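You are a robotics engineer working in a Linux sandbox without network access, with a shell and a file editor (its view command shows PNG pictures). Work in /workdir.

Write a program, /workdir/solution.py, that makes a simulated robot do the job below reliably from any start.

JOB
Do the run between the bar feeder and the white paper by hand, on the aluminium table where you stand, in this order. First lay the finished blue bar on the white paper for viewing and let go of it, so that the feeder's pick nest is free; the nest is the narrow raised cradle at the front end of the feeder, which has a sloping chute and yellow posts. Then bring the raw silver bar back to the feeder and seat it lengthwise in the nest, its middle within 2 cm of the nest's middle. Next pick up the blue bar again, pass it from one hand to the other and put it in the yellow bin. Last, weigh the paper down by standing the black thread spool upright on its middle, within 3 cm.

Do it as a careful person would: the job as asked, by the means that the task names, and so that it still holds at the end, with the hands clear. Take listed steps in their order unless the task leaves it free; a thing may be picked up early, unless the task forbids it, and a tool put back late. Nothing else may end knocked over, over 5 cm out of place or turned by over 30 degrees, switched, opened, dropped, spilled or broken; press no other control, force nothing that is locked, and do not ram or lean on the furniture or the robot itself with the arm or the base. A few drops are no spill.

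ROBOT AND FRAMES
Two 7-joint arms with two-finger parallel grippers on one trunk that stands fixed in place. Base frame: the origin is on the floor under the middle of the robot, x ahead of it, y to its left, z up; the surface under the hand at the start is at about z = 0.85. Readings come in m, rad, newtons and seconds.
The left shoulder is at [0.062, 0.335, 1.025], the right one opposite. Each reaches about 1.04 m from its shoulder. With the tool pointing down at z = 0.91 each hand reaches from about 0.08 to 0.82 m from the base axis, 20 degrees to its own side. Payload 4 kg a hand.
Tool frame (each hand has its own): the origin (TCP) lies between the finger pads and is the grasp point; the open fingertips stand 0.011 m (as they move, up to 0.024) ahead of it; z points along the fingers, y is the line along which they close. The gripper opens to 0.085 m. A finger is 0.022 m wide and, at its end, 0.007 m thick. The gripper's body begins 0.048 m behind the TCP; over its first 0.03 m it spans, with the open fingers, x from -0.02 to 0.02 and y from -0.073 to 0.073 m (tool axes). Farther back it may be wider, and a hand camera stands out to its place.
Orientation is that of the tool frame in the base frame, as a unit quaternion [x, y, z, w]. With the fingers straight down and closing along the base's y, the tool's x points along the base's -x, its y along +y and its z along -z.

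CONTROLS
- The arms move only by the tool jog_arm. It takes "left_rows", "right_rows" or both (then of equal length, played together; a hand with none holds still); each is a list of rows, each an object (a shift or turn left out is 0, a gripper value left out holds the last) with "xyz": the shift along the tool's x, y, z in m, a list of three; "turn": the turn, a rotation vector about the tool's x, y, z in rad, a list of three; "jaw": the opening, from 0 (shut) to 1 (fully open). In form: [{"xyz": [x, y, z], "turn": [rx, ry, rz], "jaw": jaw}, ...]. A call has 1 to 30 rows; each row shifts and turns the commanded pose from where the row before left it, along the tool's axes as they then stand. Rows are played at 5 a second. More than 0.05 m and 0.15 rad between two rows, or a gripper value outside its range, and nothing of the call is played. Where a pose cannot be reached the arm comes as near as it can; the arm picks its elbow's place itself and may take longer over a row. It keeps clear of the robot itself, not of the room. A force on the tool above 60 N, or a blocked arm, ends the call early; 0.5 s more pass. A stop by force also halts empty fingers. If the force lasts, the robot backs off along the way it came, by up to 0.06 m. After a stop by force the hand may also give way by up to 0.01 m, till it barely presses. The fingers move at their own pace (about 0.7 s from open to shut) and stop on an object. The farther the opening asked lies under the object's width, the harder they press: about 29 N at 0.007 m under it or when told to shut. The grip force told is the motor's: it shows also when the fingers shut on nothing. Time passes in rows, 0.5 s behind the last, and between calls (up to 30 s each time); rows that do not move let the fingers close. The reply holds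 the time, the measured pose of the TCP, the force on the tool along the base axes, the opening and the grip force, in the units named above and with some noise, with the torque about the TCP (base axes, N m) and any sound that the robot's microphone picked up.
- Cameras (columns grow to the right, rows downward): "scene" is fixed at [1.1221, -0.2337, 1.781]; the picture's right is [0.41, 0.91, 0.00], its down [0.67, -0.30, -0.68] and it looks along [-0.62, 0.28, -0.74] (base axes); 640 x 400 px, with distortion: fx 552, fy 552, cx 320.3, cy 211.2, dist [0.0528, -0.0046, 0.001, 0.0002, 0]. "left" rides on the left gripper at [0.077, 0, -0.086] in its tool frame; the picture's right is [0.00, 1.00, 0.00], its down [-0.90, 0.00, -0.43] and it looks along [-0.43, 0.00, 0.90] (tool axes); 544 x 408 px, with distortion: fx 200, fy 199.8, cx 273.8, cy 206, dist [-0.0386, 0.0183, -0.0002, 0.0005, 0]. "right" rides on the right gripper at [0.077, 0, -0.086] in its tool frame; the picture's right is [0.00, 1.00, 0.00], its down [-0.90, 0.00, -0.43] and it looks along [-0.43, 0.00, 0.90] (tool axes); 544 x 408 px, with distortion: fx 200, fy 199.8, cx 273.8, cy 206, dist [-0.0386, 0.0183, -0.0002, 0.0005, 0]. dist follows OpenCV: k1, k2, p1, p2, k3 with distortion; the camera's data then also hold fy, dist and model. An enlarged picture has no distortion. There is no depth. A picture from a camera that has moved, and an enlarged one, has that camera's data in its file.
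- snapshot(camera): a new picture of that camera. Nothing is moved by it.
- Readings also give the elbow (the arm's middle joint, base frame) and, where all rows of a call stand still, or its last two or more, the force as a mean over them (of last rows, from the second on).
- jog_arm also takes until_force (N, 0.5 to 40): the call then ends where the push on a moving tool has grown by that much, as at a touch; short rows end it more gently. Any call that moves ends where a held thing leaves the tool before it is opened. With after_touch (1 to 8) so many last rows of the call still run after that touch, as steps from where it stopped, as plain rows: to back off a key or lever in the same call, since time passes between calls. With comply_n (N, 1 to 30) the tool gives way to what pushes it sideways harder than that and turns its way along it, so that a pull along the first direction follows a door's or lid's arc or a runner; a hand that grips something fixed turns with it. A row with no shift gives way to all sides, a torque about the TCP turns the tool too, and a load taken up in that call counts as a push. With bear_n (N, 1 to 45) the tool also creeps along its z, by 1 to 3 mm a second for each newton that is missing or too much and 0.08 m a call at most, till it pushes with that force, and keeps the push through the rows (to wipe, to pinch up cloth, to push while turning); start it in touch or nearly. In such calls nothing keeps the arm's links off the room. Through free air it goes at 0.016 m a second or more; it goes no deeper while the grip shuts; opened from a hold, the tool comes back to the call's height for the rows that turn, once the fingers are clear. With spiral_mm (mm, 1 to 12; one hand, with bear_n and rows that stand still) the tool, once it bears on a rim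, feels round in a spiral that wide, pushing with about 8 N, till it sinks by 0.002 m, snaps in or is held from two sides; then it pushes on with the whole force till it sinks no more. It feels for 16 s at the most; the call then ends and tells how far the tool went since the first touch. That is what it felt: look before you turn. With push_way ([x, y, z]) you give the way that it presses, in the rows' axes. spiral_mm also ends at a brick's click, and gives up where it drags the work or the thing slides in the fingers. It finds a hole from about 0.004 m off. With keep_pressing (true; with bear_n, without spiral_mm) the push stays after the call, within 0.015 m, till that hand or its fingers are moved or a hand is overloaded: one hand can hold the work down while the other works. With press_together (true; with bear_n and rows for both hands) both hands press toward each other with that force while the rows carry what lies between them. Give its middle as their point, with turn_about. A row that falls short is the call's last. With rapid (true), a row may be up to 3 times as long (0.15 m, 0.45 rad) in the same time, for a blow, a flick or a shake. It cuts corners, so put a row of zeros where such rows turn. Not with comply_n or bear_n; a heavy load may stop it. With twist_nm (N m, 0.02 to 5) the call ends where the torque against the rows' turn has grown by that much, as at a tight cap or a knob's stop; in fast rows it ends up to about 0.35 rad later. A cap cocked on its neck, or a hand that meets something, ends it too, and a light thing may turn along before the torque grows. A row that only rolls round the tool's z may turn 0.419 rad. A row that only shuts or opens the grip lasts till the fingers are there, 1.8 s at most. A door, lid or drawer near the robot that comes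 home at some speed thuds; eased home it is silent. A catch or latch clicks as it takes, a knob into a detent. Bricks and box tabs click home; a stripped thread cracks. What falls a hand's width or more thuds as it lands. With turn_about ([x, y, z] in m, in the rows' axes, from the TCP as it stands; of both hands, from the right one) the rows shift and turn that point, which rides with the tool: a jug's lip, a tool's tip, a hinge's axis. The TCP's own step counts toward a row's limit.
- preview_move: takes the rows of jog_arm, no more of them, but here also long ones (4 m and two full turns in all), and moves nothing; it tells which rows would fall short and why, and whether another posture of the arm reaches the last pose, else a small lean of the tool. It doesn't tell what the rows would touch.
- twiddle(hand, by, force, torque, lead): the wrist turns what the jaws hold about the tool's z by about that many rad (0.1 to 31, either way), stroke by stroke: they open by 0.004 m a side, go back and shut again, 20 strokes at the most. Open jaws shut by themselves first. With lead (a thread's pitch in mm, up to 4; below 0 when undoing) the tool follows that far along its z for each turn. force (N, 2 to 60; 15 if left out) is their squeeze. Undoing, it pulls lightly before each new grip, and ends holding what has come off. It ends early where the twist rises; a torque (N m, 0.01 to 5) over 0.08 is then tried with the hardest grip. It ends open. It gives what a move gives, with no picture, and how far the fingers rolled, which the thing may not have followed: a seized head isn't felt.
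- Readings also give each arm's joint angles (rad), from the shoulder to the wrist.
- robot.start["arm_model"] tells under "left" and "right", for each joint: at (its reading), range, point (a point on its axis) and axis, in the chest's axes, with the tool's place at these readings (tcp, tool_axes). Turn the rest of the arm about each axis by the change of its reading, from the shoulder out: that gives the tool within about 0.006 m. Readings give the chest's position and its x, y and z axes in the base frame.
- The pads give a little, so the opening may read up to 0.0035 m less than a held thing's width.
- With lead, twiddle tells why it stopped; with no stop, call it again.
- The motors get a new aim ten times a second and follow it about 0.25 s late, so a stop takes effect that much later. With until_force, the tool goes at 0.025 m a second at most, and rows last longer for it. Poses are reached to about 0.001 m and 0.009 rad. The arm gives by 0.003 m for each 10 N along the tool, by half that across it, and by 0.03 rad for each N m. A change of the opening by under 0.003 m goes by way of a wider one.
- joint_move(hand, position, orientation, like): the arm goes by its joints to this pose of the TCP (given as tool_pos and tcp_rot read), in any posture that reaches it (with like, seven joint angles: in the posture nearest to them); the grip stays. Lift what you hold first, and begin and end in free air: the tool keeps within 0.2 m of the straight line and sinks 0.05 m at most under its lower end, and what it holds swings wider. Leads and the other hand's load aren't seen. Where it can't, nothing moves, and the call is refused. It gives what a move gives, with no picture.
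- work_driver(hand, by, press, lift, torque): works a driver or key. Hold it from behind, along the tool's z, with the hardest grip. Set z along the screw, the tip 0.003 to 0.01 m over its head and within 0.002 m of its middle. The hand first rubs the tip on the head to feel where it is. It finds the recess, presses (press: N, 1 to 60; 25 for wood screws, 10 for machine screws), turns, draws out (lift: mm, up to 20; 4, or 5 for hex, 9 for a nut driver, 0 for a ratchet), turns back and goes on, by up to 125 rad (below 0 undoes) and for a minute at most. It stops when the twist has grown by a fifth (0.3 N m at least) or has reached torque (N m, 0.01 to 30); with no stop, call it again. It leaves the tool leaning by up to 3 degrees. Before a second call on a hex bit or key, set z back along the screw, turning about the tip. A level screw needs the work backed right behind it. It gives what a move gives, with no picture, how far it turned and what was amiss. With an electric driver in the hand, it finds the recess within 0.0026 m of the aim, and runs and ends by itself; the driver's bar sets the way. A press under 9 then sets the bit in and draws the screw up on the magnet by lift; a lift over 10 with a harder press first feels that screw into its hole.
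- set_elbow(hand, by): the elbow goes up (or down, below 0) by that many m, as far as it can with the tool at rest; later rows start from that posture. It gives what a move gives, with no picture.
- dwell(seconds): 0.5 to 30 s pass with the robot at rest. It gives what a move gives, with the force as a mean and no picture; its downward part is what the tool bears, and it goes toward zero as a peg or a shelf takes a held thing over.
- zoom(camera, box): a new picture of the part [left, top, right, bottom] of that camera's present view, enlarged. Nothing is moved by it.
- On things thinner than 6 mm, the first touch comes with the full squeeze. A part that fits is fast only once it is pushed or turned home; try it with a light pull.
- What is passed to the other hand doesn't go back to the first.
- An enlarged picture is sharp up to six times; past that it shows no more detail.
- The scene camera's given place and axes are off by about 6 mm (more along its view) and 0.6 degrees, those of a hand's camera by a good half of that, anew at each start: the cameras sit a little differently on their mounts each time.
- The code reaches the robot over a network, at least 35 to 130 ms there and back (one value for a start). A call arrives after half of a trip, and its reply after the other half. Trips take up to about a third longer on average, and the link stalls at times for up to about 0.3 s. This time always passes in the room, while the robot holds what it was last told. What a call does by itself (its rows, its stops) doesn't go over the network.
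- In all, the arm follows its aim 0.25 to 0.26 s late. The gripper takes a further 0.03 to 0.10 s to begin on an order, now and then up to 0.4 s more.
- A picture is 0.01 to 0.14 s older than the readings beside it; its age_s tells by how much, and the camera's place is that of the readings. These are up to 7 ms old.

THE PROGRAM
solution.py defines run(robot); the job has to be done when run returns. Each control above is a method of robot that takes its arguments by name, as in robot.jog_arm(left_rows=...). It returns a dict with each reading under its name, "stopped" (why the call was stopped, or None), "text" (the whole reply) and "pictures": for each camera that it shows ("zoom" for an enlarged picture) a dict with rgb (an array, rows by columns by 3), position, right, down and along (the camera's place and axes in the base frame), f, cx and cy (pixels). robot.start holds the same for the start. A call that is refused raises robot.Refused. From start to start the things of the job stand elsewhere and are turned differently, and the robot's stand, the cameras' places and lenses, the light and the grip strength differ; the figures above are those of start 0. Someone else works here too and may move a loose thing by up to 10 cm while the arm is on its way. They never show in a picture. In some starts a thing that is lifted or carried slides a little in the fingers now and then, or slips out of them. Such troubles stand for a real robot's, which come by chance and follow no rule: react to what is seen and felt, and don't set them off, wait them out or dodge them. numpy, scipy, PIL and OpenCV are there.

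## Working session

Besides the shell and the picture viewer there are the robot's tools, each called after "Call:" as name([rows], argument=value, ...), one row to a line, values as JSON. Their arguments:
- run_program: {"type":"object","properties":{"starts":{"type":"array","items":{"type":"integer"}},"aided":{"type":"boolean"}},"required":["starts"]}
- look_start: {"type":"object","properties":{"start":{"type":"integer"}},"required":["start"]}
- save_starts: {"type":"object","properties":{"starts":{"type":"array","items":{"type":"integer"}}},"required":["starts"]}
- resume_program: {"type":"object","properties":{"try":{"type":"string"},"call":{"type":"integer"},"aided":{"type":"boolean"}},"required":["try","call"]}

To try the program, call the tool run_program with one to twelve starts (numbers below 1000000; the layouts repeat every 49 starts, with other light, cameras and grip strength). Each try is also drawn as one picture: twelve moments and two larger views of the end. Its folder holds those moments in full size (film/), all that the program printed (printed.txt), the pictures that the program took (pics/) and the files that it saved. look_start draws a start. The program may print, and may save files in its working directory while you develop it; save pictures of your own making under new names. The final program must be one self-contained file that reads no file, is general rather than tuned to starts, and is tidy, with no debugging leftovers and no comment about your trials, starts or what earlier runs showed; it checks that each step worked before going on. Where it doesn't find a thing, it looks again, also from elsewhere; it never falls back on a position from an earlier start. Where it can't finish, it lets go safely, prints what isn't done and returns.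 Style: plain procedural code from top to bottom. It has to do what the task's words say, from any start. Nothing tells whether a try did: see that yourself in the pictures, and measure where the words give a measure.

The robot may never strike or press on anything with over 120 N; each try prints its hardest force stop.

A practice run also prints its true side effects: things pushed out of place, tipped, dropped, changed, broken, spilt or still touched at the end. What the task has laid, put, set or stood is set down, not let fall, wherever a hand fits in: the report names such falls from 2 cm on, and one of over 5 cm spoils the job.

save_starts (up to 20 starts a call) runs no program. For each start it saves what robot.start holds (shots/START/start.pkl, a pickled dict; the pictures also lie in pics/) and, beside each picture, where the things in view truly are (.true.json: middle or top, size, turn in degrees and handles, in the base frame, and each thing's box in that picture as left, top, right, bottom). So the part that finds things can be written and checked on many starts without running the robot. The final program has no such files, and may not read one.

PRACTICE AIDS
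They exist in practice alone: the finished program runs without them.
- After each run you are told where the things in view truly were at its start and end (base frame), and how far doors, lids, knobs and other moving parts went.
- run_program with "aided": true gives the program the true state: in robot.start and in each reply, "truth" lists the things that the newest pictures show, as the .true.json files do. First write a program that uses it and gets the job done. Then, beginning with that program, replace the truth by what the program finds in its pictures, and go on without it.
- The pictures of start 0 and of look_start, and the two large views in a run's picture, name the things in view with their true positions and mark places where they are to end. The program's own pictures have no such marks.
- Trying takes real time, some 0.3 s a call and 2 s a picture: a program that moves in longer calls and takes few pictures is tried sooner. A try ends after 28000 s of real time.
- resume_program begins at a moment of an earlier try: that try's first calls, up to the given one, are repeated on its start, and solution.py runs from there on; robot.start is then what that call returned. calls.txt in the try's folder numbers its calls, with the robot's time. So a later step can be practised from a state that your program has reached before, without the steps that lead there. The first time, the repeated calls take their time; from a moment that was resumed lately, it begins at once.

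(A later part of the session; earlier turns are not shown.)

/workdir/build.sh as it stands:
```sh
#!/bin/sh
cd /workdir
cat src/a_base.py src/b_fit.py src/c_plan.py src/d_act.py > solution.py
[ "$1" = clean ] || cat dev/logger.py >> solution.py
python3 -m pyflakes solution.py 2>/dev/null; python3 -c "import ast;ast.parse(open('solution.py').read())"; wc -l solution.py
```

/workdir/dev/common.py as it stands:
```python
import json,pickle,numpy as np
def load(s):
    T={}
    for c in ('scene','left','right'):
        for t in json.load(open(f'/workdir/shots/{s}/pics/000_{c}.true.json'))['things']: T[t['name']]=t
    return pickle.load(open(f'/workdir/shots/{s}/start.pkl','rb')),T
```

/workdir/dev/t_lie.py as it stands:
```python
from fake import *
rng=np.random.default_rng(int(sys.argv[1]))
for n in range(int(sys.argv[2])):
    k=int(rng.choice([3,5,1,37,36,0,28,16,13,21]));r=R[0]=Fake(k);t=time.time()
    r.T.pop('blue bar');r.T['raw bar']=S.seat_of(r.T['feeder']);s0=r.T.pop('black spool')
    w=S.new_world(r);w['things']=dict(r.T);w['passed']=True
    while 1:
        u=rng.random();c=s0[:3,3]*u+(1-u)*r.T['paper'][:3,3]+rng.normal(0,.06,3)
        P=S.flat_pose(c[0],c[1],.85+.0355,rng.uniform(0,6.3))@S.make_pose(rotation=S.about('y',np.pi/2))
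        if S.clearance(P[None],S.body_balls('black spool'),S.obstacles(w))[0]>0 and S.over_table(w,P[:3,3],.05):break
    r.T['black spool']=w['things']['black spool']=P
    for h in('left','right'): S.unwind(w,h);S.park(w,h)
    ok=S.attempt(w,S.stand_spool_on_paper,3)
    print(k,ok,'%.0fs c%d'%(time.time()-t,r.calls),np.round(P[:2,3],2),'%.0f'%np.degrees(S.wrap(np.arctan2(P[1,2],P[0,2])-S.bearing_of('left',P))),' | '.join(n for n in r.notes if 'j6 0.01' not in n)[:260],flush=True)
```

```bash
cd /workdir && cat src/c_plan.py
```

```text
# ---------------------------------------------------------------- planning

def tightness(gap):
    """The cost of coming this near to something."""
    cost = 3 * np.maximum(1 - gap / (10 * MM), 0) ** 2 + np.maximum(3.5 - gap / MM, 0) ** 2
    return np.where(gap < 0.5 * MM, np.inf, cost)


def hand_cost(poses, opening, solids):
    """The same for the hand at these poses; its fingertips may come close to the table."""
    balls = hand_balls(opening)
    return tightness(np.minimum(clearance(poses, balls, solids), 5 * clearance(poses, balls, [TABLE_SOLID]) - 7 * MM))


def cheapest(costs, further, batch=600):
    """Yields (total, index) for the possible options, best first; the further cost is worked out only as needed."""
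    order, waiting = np.argsort(costs)[:min(np.isfinite(costs).sum(), 120000)], []
    for first in range(0, len(order), batch):
        some = order[first:first + batch]
        while waiting and waiting[0][0] <= costs[some[0]]:
            yield heapq.heappop(waiting)
        for option in zip(costs[some] + further(some), some):
            if np.isfinite(option[0]):
                heapq.heappush(waiting, option)
    yield from sorted(waiting)


def grips_of(name):
    """Ways to hold the thing from above, as tool poses in its frame, and their costs."""
    if name in SPOOL_RADIUS:
        pitch, height, back = grid(np.radians(np.arange(-75, 76, 7.5)), np.arange(0, 25, 6) * MM, [0, 5 * MM, 10 * MM])
        along, costs = 0 * pitch, (back / 0.012) ** 2 + ((height - 0.01) / 0.025) ** 2
    else:
        pitch, along, lift = grid(np.radians(np.arange(-60, 31, 7.5)), np.arange(-40, 41, 8) * MM,
                                  np.arange(0, 9, 2) * MM)
        height = lift + (10 * np.cos(pitch) + 11 * np.abs(np.sin(pitch)) - 8) * MM
        back, costs = np.full(len(pitch), PINCH[2]), (along / 0.04) ** 2 + (lift / 0.006) ** 2
    grips = make_pose(np.column_stack([along, 0 * along, height]), about("y", pitch) @ DOWN)
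    return grips @ make_pose(np.outer(-back, UP)), costs + 0.5 * pitch ** 2 + np.maximum(pitch, 0)


def faces_of(name, pose, slanted=False):
    """The poses in which the thing looks the same, and their costs; or poses a little off these, for tight spots."""
    if name in SPOOL_RADIUS:
        return pose @ make_pose(rotation=about("z", np.radians(np.arange(0, 360, 15)))), np.zeros(24)
    rolls = [side * roll for side in (-1, 1) for roll in (6, 11, 15, 18, 21)] if slanted else [0]
    quarter, roll, aside, flip = grid(range(4), np.radians(rolls), (0, 4, 8, 11) if slanted else [0], (0, np.pi))
    off = make_pose(np.outer(-np.sign(roll) * aside * MM, [0, 1, 0]), about("x", roll) @ about("z", flip))
    return pose @ make_pose(rotation=about("x", quarter * np.pi / 2)) @ off, 4 * np.abs(roll) + aside / 30


def clear_spots(world, hand, name):
    """Poses on the bare table from which the thing can be taken again with any grip, and their costs."""
    picker, solids = "right" if name == "blue bar" and world["passed"] else "left", obstacles(world, name)
    points = np.column_stack(grid(np.arange(0.35, 0.85, 0.04), np.arange(-0.26, 0.3, 0.04), resting_height(name)))
    points += TABLE * UP
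    room = np.min([distance_to(solid, points) for solid in solids + [(world["things"]["paper"], PAPER, 0.0)]], 0)
    costs = 3 * np.linalg.norm(points - tool_pose(world, hand)[:3, 3], axis=1) + 20 * np.maximum(0.14 - room, 0)
    costs += sum(3.0 * (np.linalg.norm(points - used, axis=1) < 0.08) for used in world["spots"])
    bearings = bearing_of(picker, make_pose(points))
    for lean in np.radians([25, 45]):
        poses = leaning_pose(points + 0.02 * UP, lean, bearings)
        gaps = clearance(poses, hand_balls(FULL_OPENING), solids)
        costs += np.minimum(strain(picker, poses) + tightness(gaps / 3), 5)
    usable = (room > 0.07) & over_table(world, points, 0.08)
    drop, yaw = grid((0, 5 * MM, 12 * MM), np.radians(np.arange(0, 360, 30)))
    goals = make_pose(points, about("z", bearings))[usable, None] @ flat_pose(0.0, 0.0, drop, yaw)
    return goals.reshape(-1, 4, 4), np.ravel(costs[usable, None] + 600 * drop + 2 * np.abs(np.sin(yaw)))


def goals_for(world, hand, name, place):
    """Poses in which the thing may be left at this place, and their costs; in the bin also with one end first."""
    things, solids = world["things"], obstacles(world, name)
    height, tilts = resting_height(name), (0, -0.1, 0.1, -0.2, 0.2) if place == "bin" and hand in world["held"] else [0]
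    if place == "nest":
        along, flip = grid(np.array([3, 7, 11]) * MM, (0, np.pi))
        return seat_of(things["feeder"]) @ flat_pose(along, 1.6 * MM, 0.0, flip), (along / 0.012) ** 2
    if place == "clear spot":
        return clear_spots(world, hand, name)
    if place == "bin":
        spread, height = (np.arange(-60, 61, 15) * MM, np.arange(-36, 37, 6) * MM), height + BIN_FLOOR
    else:
        spread = ([0], [0]) if name in SPOOL_RADIUS else ([-0.03, 0, 0.03], [-0.05, 0, 0.05])
    x, y, yaw, tilt = grid(*spread, np.radians(np.arange(0, 360, 10)), tilts)
    goals = things[place] @ flat_pose(x, y, height + BAR[0] * np.abs(tilt), yaw) @ make_pose(rotation=about("y", tilt))
    costs = (x ** 2 + y ** 2) / 0.01 + 15 * np.abs(tilt)
    costs += tightness(clearance(goals, body_balls(name), solids) - 2 * MM)
    return goals[np.isfinite(costs)], costs[np.isfinite(costs)]


def placings(world, hand, name, place, grips, grip_costs):
    """Yields (cost, the grip's index, goal) wherever the hand can let go with one of these grips, best first."""
    goals, goal_costs = goals_for(world, hand, name, place)
    usable, solids = np.flatnonzero(np.isfinite(grip_costs)), obstacles(world, name)

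    def further(some):
        poses = goals[some % len(goals)] @ grips[usable[some // len(goals)]]
        raised = shifted(poses, (OVER_BIN if place == "bin" else LIFT[name]) * UP)
        return hand_cost(poses, RELEASE[name], solids) + np.minimum(strain(hand, raised), 2)

    if len(usable) and len(goals):
        costs = np.ravel([grip_costs[index] + goal_costs + strain(hand, goals @ grips[index]) for index in usable])
        for cost, index in cheapest(costs, further):
            yield cost, usable[index // len(goals)], goals[index % len(goals)]


def ways_out(world, hand, name, thing, grip, opening, place=None):
    """The best straight shifts from this grip into the open, for the empty hand and with the load; or None.

    A load comes square onto the place where it is set down; only into the bin it may come aslant.
    """
    solids, pose, shifts = obstacles(world, name), thing @ grip, []
    depth = OVER_BIN if place == "bin" else 0.0
    ways = unit(np.vstack([thing[:3, 2], UP, -pose[:3, 2], ring(1.0, 2.5, 8), ring(1.0, 1.0, 12), ring(1.0, 0.4, 12)]))
    for loaded, length in ((False, max(HOVER[name], depth)), (True, max(LIFT[name], depth))):
        steps = make_pose(ways[:, None] * np.linspace(0, length, 14)[:, None]).reshape(-1, 4, 4)
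        if loaded:
            body = clearance(steps @ thing, body_balls(name), solids + [TABLE_SOLID])
            body += -2 * MM if place == "bin" else 3 * MM - min(body[0], 0)
            cost = hand_cost(steps @ pose, WIDTH[name], solids) + tightness(body)
        else:
            cost = hand_cost(steps @ pose, opening, solids + solids_of(name, thing))
        cost = (cost + strain(hand, steps @ pose) / 4).reshape(len(ways), -1).mean(1)
        cost += 0.5 * (1 - ways[:, 2])
        cost[1:] += np.inf if loaded and place not in (None, "bin") else 0.3
        if not np.isfinite(cost.min()):
            return None
        shifts.append(length * ways[np.argmin(cost)])
    return shifts


def workable_placing(world, hand, name, place, grips, grip_costs, accept=lambda index: True):
    """The best placing whose grip is accepted and that has ways in and out, as (cost, index, goal, shifts); or None."""
    chances = {}
    for cost, index, goal in placings(world, hand, name, place, grips, grip_costs):
        if index not in chances:
            chances[index] = max(12, 80 // len(grips)) if accept(index) else 0
        if chances[index]:
            chances[index] -= 1
            shifts = ways_out(world, hand, name, goal, grips[index], RELEASE[name], place)
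            if shifts:
                return cost, index, goal, shifts
        if len(chances) > 60:
            break
    return None


def plan_pick(world, hand, name, place, slanted=False):
    """A pick from which the place can be reached, as (cost, tool pose, grip, opening, ways out); or None."""
    grips, grip_costs = grips_of(name)
    if place == "other hand":
        grip_costs = grip_costs + ((apply(grips, PINCH[None])[:, 0, 0] + 0.036) / 0.008) ** 2
    faces, face_costs = faces_of(name, world["things"][name], slanted)
    poses = faces[:, None] @ grips
    reach = face_costs[:, None] + grip_costs + strain(hand, poses)
    reach[np.isfinite(reach)] += hand_cost(poses[np.isfinite(reach)], WIDTH[name], obstacles(world, name)) / 2
    costs, usable = np.full((len(OPENINGS[name]),) + reach.shape, np.inf), np.isfinite(reach)
    for index, opening in enumerate(OPENINGS[name]):
        costs[index][usable] = reach[usable] + hand_cost(poses[usable], opening, obstacles(world))
    picks = {}

    def accept(index):
        opening, face = np.unravel_index(np.argmin(costs[..., index]), costs.shape[:2])
        opening, thing = OPENINGS[name][opening], world["things"][name]
        shifts = ways_out(world, hand, name, thing, np.linalg.inv(thing) @ poses[face, index], opening)
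        picks[index] = poses[face, index], grips[index], opening, shifts
        return shifts is not None

    place = "paper" if place == "other hand" else place
    placing = workable_placing(world, hand, name, place, grips, costs.min((0, 1)), accept)
    return placing and (placing[0], *picks[placing[1]])


def plan_handover(world, giver, taker, place):
    """The giver's pose and the bar's face and grip for the taker, such that the place can then be reached; or None."""
    name, held = world["held"][giver]
    grips, grip_costs = grips_of(name)
    faces, _ = faces_of(name, np.eye(4))
    takes = (np.linalg.inv(held) @ faces[:, None] @ grips).reshape(-1, 4, 4)
    solids = part_solids(np.eye(4), HAND_PARTS.values()) + solids_of(name, np.linalg.inv(held))
    balls = hand_balls(OPENINGS[name][-1])
    gaps = [clearance(takes @ make_pose(-back * UP), balls, solids) for back in (0, 0.03, 0.06)]
    costs = np.tile(grip_costs, len(faces)) + tightness(np.min(gaps, 0) - 2 * MM)

    side = np.sign(SHOULDER[giver][1])
    lean, heading, twist = np.radians(grid((15, 30, 45), (0, 30, 60, 90, 120), np.arange(-135, 136, 15)))
    stands = leaning_pose([0.55, 0.0, TABLE + 0.15], lean, -side * heading) @ make_pose(rotation=about("z", twist))
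    ease, turned = strain(giver, stands) + 0.3 * lean ** 2, np.zeros(len(takes), int)
    for index in np.flatnonzero(np.isfinite(costs)):
        poses = stands @ takes[index]
        apart = side * (wrist_of(stands) - wrist_of(poses))[:, 1]
        meeting = ease + strain(taker, poses) + 1 + poses[:, 2, 2] + (np.maximum(0.35 - apart, 0) / 0.1) ** 2
        costs[index], turned[index] = costs[index] + meeting.min(), np.argmin(meeting)
    costs = costs.reshape(len(faces), len(grips))
    placing = workable_placing(world, taker, name, place, grips, costs.min(0))
    if not placing:
        return None

    face, room = np.argmin(costs[:, placing[1]]), obstacles(world) + [TABLE_SOLID]
    index = face * len(grips) + placing[1]
    x, y, z = grid(np.arange(0.45, 0.66, 0.05), np.arange(-0.1, 0.16, 0.05), np.arange(0.09, 0.25, 0.03))
    poses = make_pose(np.column_stack([x, side * y, TABLE + z]), stands[turned[index], :3, :3])
    totals = 4 * z + np.hypot(x - 0.55, y) + tightness(clearance(poses, load_balls(world, giver), room) / 4)
    for back in (0, 0.07):
        meets = poses @ takes[index] @ make_pose(-back * UP)
        totals += strain(taker, meets) + strain(giver, poses @ make_pose(-back * UP))
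        totals += tightness(clearance(meets, hand_balls(FULL_OPENING), room) / 4)
    return (poses[np.argmin(totals)], faces[face], grips[placing[1]]) if np.isfinite(totals.min()) else None


def surroundings(world, hand):
    """All that this hand must keep clear of: the table, what stands on it, the other hand and its load."""
    other = OTHER[hand]
    solids = [TABLE_SOLID] + obstacles(world) + part_solids(tool_pose(world, other), HAND_PARTS.values())
    if other in world["held"]:
        solids += solids_of(world["held"][other][0], held_pose(world, other))
    return solids


def arm_cost(world, hand, path):
    """The cost of the arm's links coming near the room, its joints near their ends, and its upper arm twisting."""
    angles, gaps = arm_along(world, hand, path)
    low, high = np.transpose(world["robot"].start["arm_model"][hand]["range"])
    cramp = np.clip(1 - np.minimum(angles - low, high - angles) / 0.1, 0, 3)
    return 0.1 * np.sum(np.minimum(1 - gaps / 0.04, 1) ** 2) + 0.03 * np.sum(cramp ** 2) + angles[-1, 2] ** 4


def routes_between(hand, start, goal):
    """Yields lists of routes to try: first straight or over a height, then with ends that lead off sideways."""
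    routes = [[goal]]
    for level, back in itertools.product(TABLE + np.array([0.08, 0.12, 0.17, 0.23, 0.3]), (0.0, 0.8)):
        first, last = (shifted(pose, max(level - pose[2, 3], 0) * (UP - back * pose[:3, 2] * [1, 1, 0]))
                       for pose in (start, goal))
        middle = leaning_pose([0.58, 0.6 * SHOULDER[hand][1], level], 0.3)
        routes += [[first, goal], [last, goal], [first, last, goal], [first, middle, last, goal]]
        routes += [[first, goal @ make_pose(-0.08 * UP), goal], [start @ make_pose(-0.08 * UP), last, goal]]
    yield routes
    ways = np.vstack([0.15 * UP, ring(0.1, 0.06, 8)])
    for between in ([], [middle]):
        yield [[shifted(start, away), *between, shifted(goal, toward), goal] for away in ways for toward in ways]


def plan_route(world, hand, goal):
    """The corners of a short way to the pose that keeps clear of the surroundings."""
    start, balls, solids = tool_pose(world, hand), load_balls(world, hand), surroundings(world, hand)
    at_start, at_goal = clearance(np.array([start, goal]), balls, solids)
    least = min(3 * MM, at_start - MM, max(at_goal - MM, 0))

    def effort(path):
        cost = 0.01 * len(path) + 0.03 * np.minimum(strain(hand, path), 10).sum()
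        if hand in world["held"]:
            cost += 4 * path[:, 2, 3].max() + 0.1 * np.sum(~over_table(world, path[:, :3, 3], 0.06))
        return cost

    def hazard(path):
        gap = clearance(path, balls, solids)
        if gap.min() < least:
            return np.inf
        return 0.1 * np.sum(np.maximum(1 - gap / 0.035, 0) ** 2) + arm_cost(world, hand, path)

    for routes in routes_between(hand, start, goal):
        paths = [path_through(hand, [start] + route, 0.015, 0.06) for route in routes]
        for _, best in cheapest(np.array([effort(path) for path in paths]), lambda some: hazard(paths[some[0]]), 1):
            return routes[best]
    raise Trouble(f"there is no clear way for the {hand} hand")


def plan_look(world, hand, point, way, distance):
    """A safe pose from which the hand's camera sees the point clear of the fingers, about along this way; or None."""
    sights = unit(unit(np.array(way, float)) + np.vstack([np.zeros(3), *(ring(r, 0.0, 6) for r in (0.22, 0.45, 0.8))]))
    solids = surroundings(world, hand)
    blocked = np.array([hidden(point - distance * sight, point[None], solids, slack=0.04)[0] for sight in sights])
    angles = np.radians(np.arange(0, 61, 10)), np.radians(np.arange(-90, 91, 30)), np.radians([-50, -25, 0, 25, 50])
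    sight, farther, lean, heading, twist = grid(range(len(sights)), (1.0, 1.2, 1.45, 1.8), *angles)
    sight = sight.astype(int)
    poses = leaning_pose(np.zeros(3), lean, bearing_of(hand, make_pose(point)) + heading)
    poses = poses @ make_pose(rotation=about("z", twist))
    cameras = poses @ world["mount"][hand]
    poses[:, :3, 3] = point - (distance * farther)[:, None] * sights[sight] - cameras[:, :3, 3]
    aim = cameras[:, :3, :3] @ unit(np.array([0, -0.5 if hand in world["held"] else -0.38, 1]))
    off_aim = np.linalg.norm(aim - sights[sight], axis=1)
    costs = np.where(off_aim < 0.35, 8 * off_aim ** 2, np.inf) + strain(hand, poses) + 2 * (farther - 1)
    costs += 12 * np.sum((sights[sight] - sights[0]) ** 2, 1) + 5 * blocked[sight]
    costs += 0.15 * np.linalg.norm(poses[:, :3, :3] - tool_pose(world, hand)[:3, :3], axis=(1, 2))
    balls = load_balls(world, hand)
    for _, best in cheapest(costs, lambda some: tightness(clearance(poses[some], balls, solids) / 2 - 10 * MM)):
        return poses[best]
    return None
```

```bash
cd /workdir && cat src/d_act.py
```

```text
# ---------------------------------------------------------------- moving

def jog(world, hand, rows, **options):
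    """Play the rows and check that nothing held has been lost. Returns whether the arm was stopped early."""
    world["reply"] = world["robot"].jog_arm(**{hand + "_rows": rows + [{"xyz": [0, 0, 0]}]}, **options)
    for holder, (name, _) in list(world["held"].items()):
        if opening_of(world, holder) < WIDTH[name] - 8 * MM:
            x, y = held_pose(world, holder)[:2, 3]
            world["things"][name] = flat_pose(x, y, TABLE + resting_height(name), yaw_of(held_pose(world, holder)))
            world["measured"].discard(name)
            del world["held"][holder]
            set_opening(world, holder, RELEASE[name])
            raise Trouble(f"the {name} slipped out of the {holder} hand")
    return bool(world["reply"]["stopped"])


def follow(world, hand, poses, **options):
    """Jog through the poses. Returns whether the arm was stopped early."""
    for first in range(0, len(poses), 29):
        chain = [tool_pose(world, hand), *poses[first:first + 29]]
        steps = [np.linalg.inv(a) @ b for a, b in zip(chain, chain[1:])]
        rows = [{"xyz": limited(step[:3, 3], 0.049), "turn": limited(turn_vector(step[:3, :3]), 0.149)}
                for step in steps]
        if jog(world, hand, rows, **options):
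            return True
    return False


def limited(vector, size):
    return (unit(vector) * min(np.linalg.norm(vector), size)).tolist()


def apart(first, second):
    """How far two poses differ; ten degrees count as about a centimetre."""
    angle = np.linalg.norm(turn_vector(first[:3, :3].T @ second[:3, :3]))
    return np.linalg.norm(first[:3, 3] - second[:3, 3]) + 0.05 * angle


def set_opening(world, hand, opening):
    jog(world, hand, [{"jaw": float(np.clip(opening / FULL_OPENING, 0, 1))}])


def squeeze(world, hand, name):
    """Grip with full force, but not so far that the fingers could catch a spool by its core if it slips."""
    set_opening(world, hand, WIDTH[name] - 0.018 if name in SPOOL_RADIUS else 0.0)


def travel(world, hand, goal, tolerance=0.012):
    """Move through free air, round whatever is in the way; raise the elbow where it would swing into the room."""
    for leg in range(5):
        nearly = leg > 0 and apart(tool_pose(world, hand), goal) < 0.02
        path = path_through(hand, [tool_pose(world, hand)] + ([goal] if nearly else plan_route(world, hand, goal)))
        gaps = arm_along(world, hand, path)[1]
        cramped = np.flatnonzero(gaps[1:] < min(0.02, gaps[0] - 2 * MM))
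        if follow(world, hand, path[:cramped[0]] if len(cramped) else path):
            reason = world["reply"]["stopped"]
            jog(world, hand, [])
            raise Trouble(f"the {hand} arm was stopped: {reason}")
        if len(cramped):
            world["reply"] = world["robot"].set_elbow(hand=hand, by=0.15)
        elif apart(tool_pose(world, hand), goal) < (tolerance if leg < 2 else max(tolerance, 4 * MM)):
            return
    raise Trouble(f"the {hand} arm can't get there")


def creep(world, hand, goal, step, force):
    """Move straight to the pose, but stop at a touch. Returns whether there was one."""
    path = path_between(hand, tool_pose(world, hand), goal, step, 0.03)
    return follow(world, hand, path, until_force=force)


def withdraw(world, hand, goal):
    if creep(world, hand, goal, 5 * MM, 20):
        raise Trouble(f"the {hand} hand met something on its way out")


def unwind(world, hand):
    """Roll the tool away from the end of the last joint, where poses don't tell which way round it is."""
    angles = np.array(world["reply"][hand + "_joint angles"])
    _, axes, tool = arm_at(world, hand, angles)
    roll = float(-0.14 * np.sign(angles[-1] * axes[-1] @ tool[:3, 2]))
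    jog(world, hand, [{"turn": [0, 0, roll]}] * int(max(abs(angles[-1]) - 2, 0) / 0.14))


def park(world, hand):
    y = 0.32 if hand == "left" else max(-0.45, world["things"].get("feeder", np.eye(4))[1, 3] - 0.76)
    pose = leaning_pose([0.42, y, TABLE + 0.33], np.radians(15))
    if apart(tool_pose(world, hand), pose) > 0.03:
        travel(world, hand, pose, 0.03)


# ---------------------------------------------------------------- looking

# For each thing: the ways to look at it, from how far, and how much round it to enlarge.
LOOKS = {
    "feeder": ([(0, 0, -1), (0, 0.55, -1)], 0.26, 0.12),
    "blue bar": ([(0, -0.1, -1), (0.6, 0, -1), (0, 0.5, -1)], 0.27, 0.085),
    "raw bar": ([(0, 0.4, -1), (0.3, 0, -1)], 0.24, 0.085),
    "black spool": ([(0.4, -0.25, -1), (0.1, 0.45, -1)], 0.29, 0.09),
    "paper": ([(0, 0, -1), (0.7, 0, -1)], 0.36, 0.19),
    "bin": ([(0, 0, -1)], 0.4, 0.19),
}
LOOK_AT = {"feeder": (0.04, 0.01, 0.0), "bin": (0.0, 0.0, 0.07)}
# Lookouts high over the table as (x, y, lean in degrees): two for the first look round, two more for a search.
LOOKOUTS = {"left": [(0.48, 0.2, 25), (0.66, 0.26, 40), (0.4, 0.36, 10), (0.72, 0.02, 40)],
            "right": [(0.48, -0.3, 25), (0.68, -0.25, 35), (0.38, -0.12, 10), (0.7, -0.42, 35)]}


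def go_to_lookout(world, hand, index):
    x, y, lean = LOOKOUTS[hand][index]
    travel(world, hand, leaning_pose([x, y, TABLE + 0.35], np.radians(lean)), 0.03)


def look_round(world, hand, lookouts):
    views = []
    for index in lookouts:
        go_to_lookout(world, hand, index)
        views.append(wide_view(world, hand))
    return views


def places_to_look(world, hand, name):
    """Where the thing was last, then where pictures from here and from ever more lookouts put it."""
    if name in world["things"]:
        yield world["things"][name]
    views = [wide_view(world, "scene"), wide_view(world, hand)]
    yield from guesses(world, name, views)[:2]
    for lookouts in ((0, 1), (2, 3)):
        views += look_round(world, hand, lookouts)
        yield from guesses(world, name, views)
    if name in BARS:
        yield seat_of(world["things"]["feeder"])
    if OTHER[hand] not in world["held"]:
        park(world, hand)
        views += look_round(world, OTHER[hand], range(4))
        park(world, OTHER[hand])
        yield from guesses(world, name, views)


def look_closely(world, hand, name, guess):
    ways, distance, radius = LOOKS[name]
    point, views = apply(guess, np.array([LOOK_AT.get(name, (0.0, 0.0, 0.0))]))[0], []
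    for way in ways:
        pose = plan_look(world, hand, point, way, distance)
        if pose is not None:
            travel(world, hand, pose)
            views.append(close_view(world, hand, point, radius))
    return measure(world, name, views, guess) if views else None


def locate(world, hand, name):
    """Measure the thing from close by, searching for it if it isn't where it was."""
    world["measured"].discard(name)
    for guess in places_to_look(world, hand, name):
        pose = look_closely(world, hand, name, guess)
        if pose is not None and np.linalg.norm((pose - guess)[:3, 3]) > 0.04:
            pose = look_closely(world, hand, name, pose)
        if pose is not None:
            world["things"][name] = pose
            world["measured"].add(name)
            return
    raise Trouble(f"the {name} can't be found")


def glance(world, hand, name):
    """Measure the thing again from where the hand is. Returns how far it has moved; infinity if it is gone."""
    known = world["things"][name]
    view = wide_view(world, hand) if name == "bin" else close_view(world, hand, known[:3, 3], 0.075)
    pose = measure(world, name, [view], known)
    if pose is None:
        world["measured"].discard(name)
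        return np.inf
    world["things"][name] = pose
    world["measured"].add(name)
    return apart(pose, known)


def check_grip(world, hand):
    """See how a held bar lies in the fingers now. Returns how far it has slid."""
    name, known, tool = world["held"][hand][0], held_pose(world, hand), tool_pose(world, hand)
    if name in SPOOL_RADIUS:
        return 0.0
    pose = measure_in_hand(world, hand, close_view(world, hand, (tool @ [0.035, 0, 0.015, 1])[:3], 0.07))
    world["held"][hand] = name, np.linalg.inv(pose) @ tool
    return apart(pose, known)


def survey(world):
    """Calibrate the hand cameras on the fingers and find everything that stands on the table."""
    views = [wide_view(world, "scene")]
    for hand in ("right", "left"):
        unwind(world, hand)
        set_opening(world, hand, FULL_OPENING)
        seen, pads = [], []
        for index in (0, 1):
            seen += look_round(world, hand, [index])
            pads.append(close_view(world, hand, tool_pose(world, hand)[:3, 3], 0.06))
        fix = mount_error(pads, world["mount"][hand])
        world["mount"][hand] = world["mount"][hand] @ fix
        views += [dict(view, pose=view["pose"] @ fix) for view in seen]
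    for name in ("feeder", "bin", "black spool", "white spool", "blue bar", "paper", "raw bar"):
        found = guesses(world, name, views)
        if not found and len(views) < 7:
            views += look_round(world, "left", (2, 3))
            found = guesses(world, name, views)
        if found:
            world["things"][name] = found[0]
        elif name == "feeder":
            raise Trouble("the feeder can't be found")
    locate(world, "right", "bin")
    park(world, "right")
    locate(world, "left", "feeder")
    locate(world, "left", "raw bar")


# ---------------------------------------------------------------- picking, placing and passing

def choose_pick(world, hand, name, place):
    """A square grip if there is a good one; else a slanted one, or one for either hand to move the thing clear."""
    kinds = [(hand, place, False, 0), (hand, place, True, 0.7),
             (hand, "clear spot", False, 2), (hand, "clear spot", True, 3)]
    if place != "bin":
        kinds += [(OTHER[hand], "clear spot", False, 3.5), (OTHER[hand], "clear spot", True, 4.5)]
    options = []
    for picker, target, slanted, extra in kinds:
        needed = not options or min(option[0] for option in options) > 1.5 * extra + 0.5
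        if needed and (not slanted or (name in BARS and target in ("paper", "clear spot"))):
            plan = plan_pick(world, picker, name, target, slanted)
            if plan:
                options.append((plan[0] + extra, picker, target, plan[1:]))
    if not options:
        world["measured"].discard(name)
        raise Trouble(f"there is no safe grip on the {name}")
    return min(options, key=lambda option: option[0])[1:]


def pick(world, hand, name, place):
    """Take the thing up with a grip that suits the place. Returns where it can go with that grip."""
    if name not in world["measured"]:
        park(world, OTHER[hand])
        locate(world, hand, name)
    hand, target, (pose, grip, opening, (way_in, way_out)) = choose_pick(world, hand, name, place)
    planned = world["things"][name]
    park(world, OTHER[hand])
    set_opening(world, hand, opening)
    travel(world, hand, shifted(pose, way_in), 2 * MM)
    if glance(world, hand, name) > 6 * MM:
        raise Trouble(f"the {name} has been moved")
    pose = world["things"][name] @ np.linalg.inv(planned) @ pose
    travel(world, hand, shifted(pose, way_in), MM)
    if creep(world, hand, pose, 4 * MM, 4) and apart(tool_pose(world, hand), pose) > 4 * MM:
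        world["measured"].discard(name)
        withdraw(world, hand, shifted(pose, way_in))
        raise Trouble(f"the fingers met something on their way to the {name}")
    squeeze(world, hand, name)
    world["measured"].discard(name)
    widest = WIDTH[name] if name in SPOOL_RADIUS else 2 * np.abs(pose[:3, 1] @ planned[:3, 1:3]) @ BAR[1:]
    if WIDTH[name] - 5 * MM < opening_of(world, hand) < widest + 3 * MM:
        world["held"][hand] = name, grip
        del world["things"][name]
        if not creep(world, hand, shifted(pose, way_out), 5 * MM, 12):
            check_grip(world, hand)
            return target
        world["things"][name] = held_pose(world, hand)
        del world["held"][hand]
    set_opening(world, hand, opening)
    withdraw(world, hand, shifted(pose, way_in))
    raise Trouble(f"the fingers didn't get the {name} free")


def let_go(world, hand, way_out):
    name = world["held"][hand][0]
    world["things"][name] = held_pose(world, hand)
    del world["held"][hand]
    set_opening(world, hand, min(FULL_OPENING, max(RELEASE[name], opening_of(world, hand) + 0.012)))
    withdraw(world, hand, shifted(tool_pose(world, hand), way_out))


def put(world, hand, place):
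    """Set the held thing down by touch and let go. Returns False, still holding it, if its grip doesn't allow that."""
    name, aside = world["held"][hand][0], np.zeros(3)
    for _ in range(6):
        if place in ("paper", "bin") and place not in world["measured"]:
            locate(world, hand, place)
        placing = workable_placing(world, hand, name, place, world["held"][hand][1][None], np.zeros(1))
        if not placing:
            return False
        goal, (way_out, way_in) = placing[2:]
        travel(world, hand, shifted(goal, way_in) @ world["held"][hand][1], 2 * MM)
        if check_grip(world, hand) > 4 * MM or (place == "bin" and glance(world, hand, "bin") > 8 * MM):
            continue
        pose = shifted(goal, aside) @ world["held"][hand][1]
        travel(world, hand, shifted(pose, way_in), 0.7 * MM)
        touched = (creep(world, hand, shifted(pose, 5 * MM * unit(way_in)), 3 * MM, 3)
                   or creep(world, hand, shifted(pose, -18 * MM * unit(way_in)), MM, 2.5))
        short = (tool_pose(world, hand) - pose)[:3, 3] @ unit(way_in)
        if touched and short < (0.007 if place == "nest" else 0.018):
            let_go(world, hand, way_out)
            world["things"][name] = goal
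            world["measured"].add(name)
            world["spots"] += [goal[:3, 3]] * (place == "clear spot")
            return True
        withdraw(world, hand, shifted(pose, way_in))
        world["measured"].discard(place)
        if place == "nest":  # the chute's wall, uphill, is met sooner than the lip, downhill
            aside += seat_of(world["things"]["feeder"])[:3, 1] * (-1.5 if short > 0.019 else 1.5) * MM
    raise Trouble(f"the {name} doesn't come to rest at the {place}")


def bring(world, hand, name, place):
    """Get the thing to the place, by way of a clear spot on the table if it needs a better grip."""
    if place == "paper" and not world["held"]:
        park(world, OTHER[hand])
        locate(world, hand, place)
    for _ in range(3):
        target = place if world["held"] else pick(world, hand, name, place)
        holder = next(iter(world["held"]))
        if (holder, target) == (hand, place) and (place == "other hand" or put(world, hand, place)):
            return
        if not put(world, holder, "clear spot"):
            break
    raise Trouble(f"the {name} can't be brought to the {place}")


def pass_over(world, giver, taker):
    name = world["held"][giver][0]
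    check_grip(world, giver)
    plan = plan_handover(world, giver, taker, "bin") or plan_handover(world, giver, taker, "clear spot")
    if not plan:
        put(world, giver, "clear spot")
        raise Trouble("this grip leaves no room for the other hand")
    (stand, face, grip), back = plan, make_pose(-0.07 * UP)
    travel(world, giver, stand @ back)
    travel(world, giver, stand)
    set_opening(world, taker, OPENINGS[name][-1])
    travel(world, taker, held_pose(world, giver) @ face @ grip @ back)
    if check_grip(world, giver) > 5 * MM:
        raise Trouble(f"the {name} has slid in the fingers")
    pose = held_pose(world, giver) @ face @ grip
    travel(world, taker, pose @ back, MM)
    if not creep(world, taker, pose, 4 * MM, 4):
        squeeze(world, taker, name)
    if abs(opening_of(world, taker) - WIDTH[name]) > 5 * MM:
        set_opening(world, taker, OPENINGS[name][-1])
        withdraw(world, taker, pose @ back)
        raise Trouble(f"the {taker} hand didn't get hold of the {name}")
    world["held"], world["passed"] = {taker: (name, grip)}, True
    set_opening(world, giver, OPENINGS[name][-1])
    withdraw(world, giver, tool_pose(world, giver) @ back)


# ---------------------------------------------------------------- the job

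def where_on(world, hand, name, place):
    """The thing's pose in the frame of the place, as it is seen now."""
    if name not in world["measured"] or glance(world, hand, name) == np.inf:
        locate(world, hand, name)
    if place == "paper":
        locate(world, hand, place)
    return np.linalg.inv(world["things"][place]) @ world["things"][name]


def in_bin(world):
    return np.all(np.abs(where_on(world, "right", "blue bar", "bin")[:3, 3]) < [0.11, 0.068, 0.08])


def lay_blue_bar_on_paper(world):
    bring(world, "left", "blue bar", "paper")
    bar = where_on(world, "left", "blue bar", "paper")
    if np.any(np.abs(apply(bar, corners(BAR))[:, :2]) > PAPER[:2]):
        raise Trouble("the blue bar isn't wholly on the paper")


def seat_raw_bar(world):
    bring(world, "left", "raw bar", "nest")
    bar = where_on(world, "left", "raw bar", "feeder")
    if abs(bar[0, 3]) > 0.017 or np.linalg.norm(bar[1:3, 3]) > 0.005 or abs(bar[0, 0]) < 0.99:
        raise Trouble("the raw bar isn't seated")


def pass_blue_bar_to_bin(world):
    if not world["passed"]:
        bring(world, "left", "blue bar", "other hand")
        pass_over(world, "left", "right")
    park(world, "left")
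    if "right" not in world["held"] and in_bin(world) and not plan_pick(world, "right", "blue bar", "bin"):
        print("The blue bar lies in the bin where the fingers can't take it again.")
    else:
        bring(world, "right", "blue bar", "bin")
        if not in_bin(world):
            raise Trouble("the blue bar isn't in the bin")
    park(world, "right")


def stand_spool_on_paper(world):
    bring(world, "left", "black spool", "paper")
    spool = where_on(world, "left", "black spool", "paper")
    if np.linalg.norm(spool[:2, 3]) > 0.02 or spool[2, 2] < 0.99:
        raise Trouble("the spool doesn't stand on the paper's middle")


STEPS = [("find the things on the table", survey),
         ("lay the blue bar on the paper", lay_blue_bar_on_paper),
         ("seat the raw bar in the nest", seat_raw_bar),
         ("pass the blue bar to the other hand and put it in the bin", pass_blue_bar_to_bin),
         ("stand the black spool on the paper", stand_spool_on_paper)]


def attempt(world, action, tries):
    """Do the action, again after any trouble. Returns whether it worked in the end."""
    for _ in range(tries):
        try:
            action(world)
            return True
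        except (Trouble, world["robot"].Refused, ArithmeticError, ValueError, cv2.error) as trouble:
            print(f"Trouble: {trouble}.")
    return False


def free_hands(world):
    for hand in list(world["held"]):
        put(world, hand, "clear spot")


def clear_hands(world):
    """Lower whatever is still held till it rests, let go, and take both hands away from the work."""
    for hand in SHOULDER:
        if hand in world["held"]:
            height = tool_pose(world, hand)[2, 3] - TABLE
            creep(world, hand, shifted(tool_pose(world, hand), -height * UP), 3 * MM, 4)
            let_go(world, hand, 0.08 * UP)
        park(world, hand)


def run(robot):
    world = new_world(robot)
    left_to_do = list(STEPS)
    while left_to_do and attempt(world, left_to_do[0][1], 10):
        print(f"Done: {left_to_do.pop(0)[0]}.")
    attempt(world, free_hands, 2)
    attempt(world, clear_hands, 3)
    for words, _ in left_to_do:
        print(f"Not done: {words}.")
```

```bash
cd /workdir && cat dev/fake.py && cat dev/logger.py && cat dev/show.py dev/pic.py && ls runs | tail -30
```

```text
from data import *
import common,time,sys,pickle,traceback
from t_ik import swivel
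S=module('a_base.py','b_fit.py','c_plan.py','d_act.py')
np.set_printoptions(suppress=True,linewidth=200,precision=2)
from scipy.spatial.transform import Rotation
BLUE=pickle.load(open('/workdir/dev/blue.pkl','rb'))
NAMES=('feeder','blue bar','raw bar','bin','paper','black spool','white spool')
def gtxt(g):
    p=np.degrees(np.arctan2(-g[0,2],-g[2,2]));c=g@np.array([0,0,.014,1]);return 'p%.0fa%.0f'%(p,c[0]*1e3)
class Fake:
    class Refused(Exception): pass
    def __init__(s,k):
        st,T=common.load(k);s.start=st;s.r={a:b for a,b in st.items() if a!='pictures'};s.r['stopped']=None
        s.T={n:P for n in NAMES for P in [true_pose(S,T,n)] if P is not None}
        if k in BLUE: s.T['blue bar']=BLUE[k]
        s.w={'robot':s,'reply':s.r};s.held={};s.notes=[];s.gap={};s.maxq3=0;s.lim=0;s.calls=0;s.sw=0
        for h in('left','right'): s.set(h,np.array(s.r[h+'_joint angles']))
    def set(s,h,q):
        P,A,t=S.arm_at(s.w,h,q);s.r[h+'_joint angles']=q;s.r[h+'_tool_pos']=t[:3,3];s.r[h+'_tcp_rot']=Rotation.from_matrix(t[:3,:3]).as_quat();s.r[h+'_elbow']=P[3]
        if h in s.held: n,g=s.held[h];s.T[n]=t@np.linalg.inv(g)
    def tag(s): return '/'.join(f.name for f in traceback.extract_stack() if 'mod_cat' in f.filename and f.name not in('run','attempt','jog','follow','travel','bring'))
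    def jog_arm(s,left_rows=None,right_rows=None,until_force=None,**k):
        h='left' if left_rows else 'right';rows=left_rows or right_rows;s.calls+=1;s.r['stopped']=None
        assert len(rows)<=30
        P=S.tool_pose(s.w,h);path=[];tag=s.tag()
        if 'put/creep' in tag and 'withdraw' not in tag and until_force==2.5: s.r['stopped']='force'
        for row in rows:
            if 'jaw' in row:
                op=row['jaw']*.085;s.held.pop(h,None)
                if 'squeeze' in tag:
                    n=min(S.WIDTH,key=lambda n:np.linalg.norm(s.T[n][:3,3]-P[:3,3]));op=S.WIDTH[n];s.held[h]=(n,np.linalg.inv(s.T[n])@P)
                s.r[h+'_opening']=op
            for f in (.5,1): path.append(P@S.make_pose(np.array(row.get('xyz',[0,0,0.]))*f,S.turn(np.array(row.get('turn',[0,0,0.]))*f)))
            P=path[-1]
        if s.r['stopped']:
            path=[p for p in path if np.linalg.norm(p[:3,3]-P[:3,3])>.0179];path+=path[-1:]*2
        s.w['things']={};q,_=S.arm_along(s.w,h,np.array(path+path[-1:]));pl=np.array([S.arm_at(s.w,h,x)[0] for x in q]);lo,hi=np.transpose(s.start['arm_model'][h]['range'])
        g=S.clearance(S.make_pose(pl[:,3]),np.array([[0,0,0,.07]]),S.solids_of('feeder',s.T['feeder'])).min()
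        if g<.02: s.notes.append('ELBOW%.0f %s'%(g*1e3,tag))
        over=np.maximum(lo-q,q-hi).max(0)
        if over.max()>0: s.notes.append('LIMIT j%d %.2f %s'%(np.argmax(over)+1,over.max(),tag))
        s.maxq3=max(s.maxq3,np.abs(q[:,2]).max());s.sw=max(s.sw,max(abs(swivel(p)) for p in pl));s.set(h,q[-1]);return dict(s.r)
    def set_elbow(s,hand,by):
        s.notes.append('set_elbow '+s.tag());q=np.array(s.r[hand+'_joint angles']);T=S.tool_pose(s.w,hand)
        for _ in range(300):
            P,A,t=S.arm_at(s.w,hand,q);J=np.hstack([np.cross(A,t[:3,3]-P),A]).T;n=np.linalg.svd(J)[2][-1]
            d=(S.arm_at(s.w,hand,q+.01*n)[0][3,2]-P[3,2])
            q=q+np.sign(d)*.01*n+np.linalg.pinv(J)@np.r_[(T-t)[:3,3],S.turn_vector(T[:3,:3]@t[:3,:3].T)]
        s.set(hand,q);return dict(s.r)
def near(w,n,v,g):
    T=w['robot'].T.get(n);return T if T is not None and np.linalg.norm((T-g)[:2,3])<.03 else None
S.wide_view=lambda w,c:{'pose':np.eye(4),'camera':c};S.close_view=lambda *a,**k:{}
S.mount_error=lambda *a:np.eye(4);S.measure=near;S.measure_in_hand=lambda w,h,v:S.held_pose(w,h)
S.guesses=lambda w,n,v:[w['robot'].T[n]] if n in w['robot'].T else []
R=[None]
def wrap(name,say):
    f=getattr(S,name)
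    def g(*a,**k):
        r=f(*a,**k);R[0].notes.append(say(r,*a));return r
    setattr(S,name,g)
wrap('choose_pick',lambda r,w,h,n,p:'%s%s>%s:%s'%('' if r[0]==h else 'OTHER ',n[:4],r[1][:5],gtxt(r[2][1])))
wrap('plan_handover',lambda r,*a:'HO %s'%(r and '%s z%s'%(gtxt(r[2]),np.round(r[0][:3,2],1))))
S.print=lambda t,*a:None if t.startswith(('Done','put')) else R[0].notes.append(t.upper())
if __name__=='__main__':
  for k in eval(sys.argv[1]):
    t=time.time();r=R[0]=Fake(k)
    if len(r.T)<7 and any(n not in r.T for n in NAMES[:6]): print(k,'missing',[n for n in NAMES if n not in r.T]);continue
    S.run(r);notes=r.notes if len(sys.argv)>2 else [n for n in r.notes if '>' not in n and n[:2]!='HO']
    print(k,'%.0fs c%d q3 %.1f sw %.0f'%(time.time()-t,r.calls,r.maxq3,r.sw),' | '.join(notes)[:600],flush=True)


# ---- development logger
import pickle as _pickle, time as _time, copy as _copy, traceback as _tb
_real_run = run
_W = [None]; _TRUTH = {}; _EV = []; _P = [None]
_KEY = {'blue bar':'finished anodised bar','raw bar':'raw aluminium bar','black spool':'thread spool','white spool':'part-used thread spool','bin':'done bin','feeder':'bar feeder','paper':'sheet of paper'}
_new_world = new_world
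def new_world(robot):
    _W[0] = _new_world(robot); return _W[0]
def _state():
    w = _W[0]
    return w and _copy.deepcopy({k: v for k, v in w.items() if k not in ('robot', 'reply')})
class _Proxy:
    def __init__(s, robot):
        s._r = robot; s.start = robot.start; s.Refused = robot.Refused; s.log = []
        s._add('start', {}, robot.start)
    def _add(s, name, kw, rep):
        r = {k: v for k, v in rep.items() if k not in ('scene', 'left', 'right', 'zoom', 'pictures')}
        r['pictures'] = {c: dict(p, rgb=cv2.imencode('.png', p['rgb'])[1]) for c, p in rep.get('pictures', {}).items()}
        for t in rep.get('truth', []): _TRUTH[t['name']] = t
        r['state'] = _state()
        s.log.append((name, kw, r, '/'.join(f.name for f in _tb.extract_stack()[:-2] if f.name not in ('run','<module>','attempt','call','wrapped') and 'solution' in f.filename)))
    def __getattr__(s, name):
        def call(**kw):
            rep = getattr(s._r, name)(**kw)
            s._add(name, kw, rep)
            if name == 'set_elbow': _note('set_elbow ' + rep['text'][:0] + str(rep[kw['hand'] + '_elbow']))
            if rep.get('stopped'): _note('STOP ' + rep['stopped'].replace('stopped in ', '').replace(': the force on the tool changed by as much as was asked', ' touch').split(';')[0])
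            return rep
        return call
def _note(text): _EV.append('%d %s' % (len(_P[0].log) - 1, text))
def _err(name, pose):
    t = _TRUTH.get(_KEY[name])
    if pose is None: return 'None'
    if not t: return str(np.round(pose[:3, 3], 3))
    c = np.array(t.get('centre', t.get('top')), float) - {'feeder': np.array([.207, .095, .055]), 'bin': np.array([0, 0, .004])}.get(name, 0)
    return 'err ' + str(np.round((pose[:3, 3] - c) * 1000).astype(int))
def _wrap(fn, say):
    def wrapped(*a, **k):
        r = fn(*a, **k); _note(say(r, *a, **k)); return r
    return wrapped
_score = [0]
_fit_thing = fit_thing
def fit_thing(*a, **k):
    r = _fit_thing(*a, **k); _score[0] = r[1]; return r
def _g(g):
    c = g @ np.array([0, 0, .014, 1]); return 'p%.0f a%.1f h%.1f' % (np.degrees(np.arctan2(-g[0, 2], -g[2, 2])), c[0] * 1e3, c[2] * 1e3)
measure = _wrap(measure, lambda r, w, n, v, g: 'measure %s x%d %s sc %.2f' % (n, len(v), _err(n, r), _score[0]))
measure_in_hand = _wrap(measure_in_hand, lambda r, w, h, v: 'in hand %s %s sc %.2f moved %s %.0f deg' % (w['held'][h][0], _err(w['held'][h][0], r), _score[0], np.round((np.linalg.inv(held_pose(w, h)) @ r)[[0, 2], 3] * 1e3), np.degrees((np.linalg.inv(held_pose(w, h)) @ r)[0, 2])))
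choose_pick = _wrap(choose_pick, lambda r, w, h, n, p: 'pick %s by %s for %s: %s op %.0f in %s out %s' % (n, r[0], r[1], _g(r[2][1]), r[2][2] * 1e3, np.round(unit(r[2][3][0]), 1), np.round(unit(r[2][3][1]), 1)))
import sys as _sys
_creep = creep
def creep(world, hand, goal, step, force):
    r = _creep(world, hand, goal, step, force); f = _sys._getframe(1)
    if f.f_code.co_name == 'put' and (r or force == 2.5):
        v = f.f_locals
        _note('put %s %s %s %.1f %s' % (v['name'], v['place'], r, (tool_pose(world, hand) - v['pose'])[:3, 3] @ unit(v['way_in']) * 1e3, world['reply'][hand + '_force']))
    return r
plan_handover = _wrap(plan_handover, lambda r, *a: 'handover %s' % (r and _g(r[2])))
mount_error = _wrap(mount_error, lambda r, *a: 'mount %s' % np.round(r[:3, 3] * 1e3, 1))
_print = print
def print(*a):
    _note(' '.join(map(str, a)))
    if not str(a[0]).startswith(('Done', 'put')): _print(len(_P[0].log) - 1, *a)
def run(robot):
    p = _P[0] = _Proxy(robot); t = _time.time()
    try: _real_run(p)
    finally:
        _pickle.dump(p.log, open('log.pkl', 'wb')); open('events.txt', 'w').write('\n'.join(_EV) + '\n')
        _print('real %.0f s, calls %d, robot time %.0f' % (_time.time() - t, len(p.log), _W[0]['reply']['time']))
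import sys,pickle,numpy as np
np.set_printoptions(precision=3,suppress=True,linewidth=200)
from scipy.spatial.transform import Rotation
L=pickle.load(open('/workdir/runs/'+sys.argv[1]+'/log.pkl','rb'))
a,b=int(sys.argv[2]),int(sys.argv[3])
for i,(n,kw,r,t) in enumerate(L):
    if a<=i<=b:
        h='left' if 'left_rows' in kw else 'right' if 'right_rows' in kw else kw.get('hand')
        t='/'.join(x for x in t.split('/') if x not in('jog','follow','_add'))
        if h:
            R=Rotation.from_quat(r[h+'_tcp_rot']).as_matrix()
            print(i,h[0],len(kw.get(h+'_rows',[])),t[-34:],np.array(r[h+'_tool_pos']),'z',np.round(R[:,2],2),*(('q',np.round(r[h+'_joint angles'],2),'el',np.round(r[h+'_elbow'],2)) if len(sys.argv)>4 else ()),'op %.1f'%(r[h+'_opening']*1e3),'F',np.round(r[h+'_force']),'STOP' if r['stopped'] else '')
        else: print(i,n,kw.get('camera'),t[-40:])
import sys; sys.path.insert(0,'/workdir/dev')
from t_hand import *
# usage: pic.py cols scale run:call[:thing,thing] ...
ims=[];cache={}
for a in sys.argv[3:]:
    path,i,*names=a.split(':');i=int(i);path='/workdir/runs/'+path
    if path not in cache: cache={path:read_log(path)}
    L=cache[path];n,kw,r,t=L[i];w=world_at(L,i);cam=kw['camera'];v=S.make_view(w,cam,list(r['pictures'].values())[0]);im=v['rgb'].copy()
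    for nm in (names[0].split(',') if names else []):
        nm=[k for k in list(w['things'])+[x[0] for x in w['held'].values()] if k.startswith(nm)]
        if nm: P=w['things'].get(nm[0]);P=S.held_pose(w,cam) if P is None else P;draw_solids(S,im,v,S.solids_of(nm[0],P) or [(P,S.PAPER,0.)])
    ims.append(im)
save(mont(ims,int(sys.argv[1]),float(sys.argv[2]),[a.split('start')[1] for a in sys.argv[3:]]))
009_start6
009_start8
010_start11
010_start14
010_start15
010_start20
010_start22
010_start23
010_start24
010_start25
010_start27
010_start5
010_start7
010_start9
011_start28
011_start29
011_start3
011_start30
011_start31
011_start33
011_start34
011_start36
011_start37
011_start38
011_start39
011_start5
012_start30
013_start30
014_start30
015_start38
```

```bash
cd /workdir/dev && sed -i "s/n=min(S.WIDTH,key=/n=min([x for x in S.WIDTH if x in s.T],key=/" fake.py && export OMP_NUM_THREADS=1 && (timeout 500 python3 t_lie.py 1 8 > f1.txt 2>&1 & timeout 500 python3 t_lie.py 2 8 > f2.txt 2>&1 ; wait) ; cat f1.txt f2.txt | cut -c1-330
```

```text
36 True 21s c22 [0.47 0.35] 151 blac>paper:p53a-7
0 True 20s c22 [0.61 0.35] -90 blac>paper:p-38a9
13 True 18s c22 [0.6  0.06] 76 blac>paper:p-45a6
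0 True 19s c22 [0.58 0.09] 126 blac>paper:p-38a9
36 True 20s c22 [0.56 0.28] -74 blac>paper:p-38a9
36 True 19s c22 [0.53 0.35] 164 blac>paper:p53a-7
37 True 20s c22 [0.6  0.14] -37 blac>paper:p-53a7
3 True 21s c22 [0.71 0.13] -47 blac>paper:p-68a8
13 True 17s c22 [ 0.59 -0.08] -59 blac>paper:p-60a8
1 True 18s c22 [ 0.82 -0.03] -131 blac>paper:p-45a10
1 False 22s c16 [0.67 0.11] 9 TROUBLE: THERE IS NO SAFE GRIP ON THE BLACK SPOOL. | TROUBLE: THERE IS NO SAFE GRIP ON THE BLACK SPOOL. | TROUBLE: THERE IS NO SAFE GRIP ON THE BLACK SPOOL.
5 True 23s c24 [0.78 0.18] -163 blac>paper:p60a-12
28 True 26s c22 [0.51 0.26] -100 blac>paper:p-53a7
13 True 18s c22 [0.56 0.01] -82 blac>paper:p-38a9
36 True 20s c22 [0.51 0.31] -46 blac>paper:p-38a9
13 True 19s c22 [0.6  0.26] -172 blac>paper:p53a-7
```

```bash
cd /workdir && ./build.sh
```

```text
1727 solution.py
```

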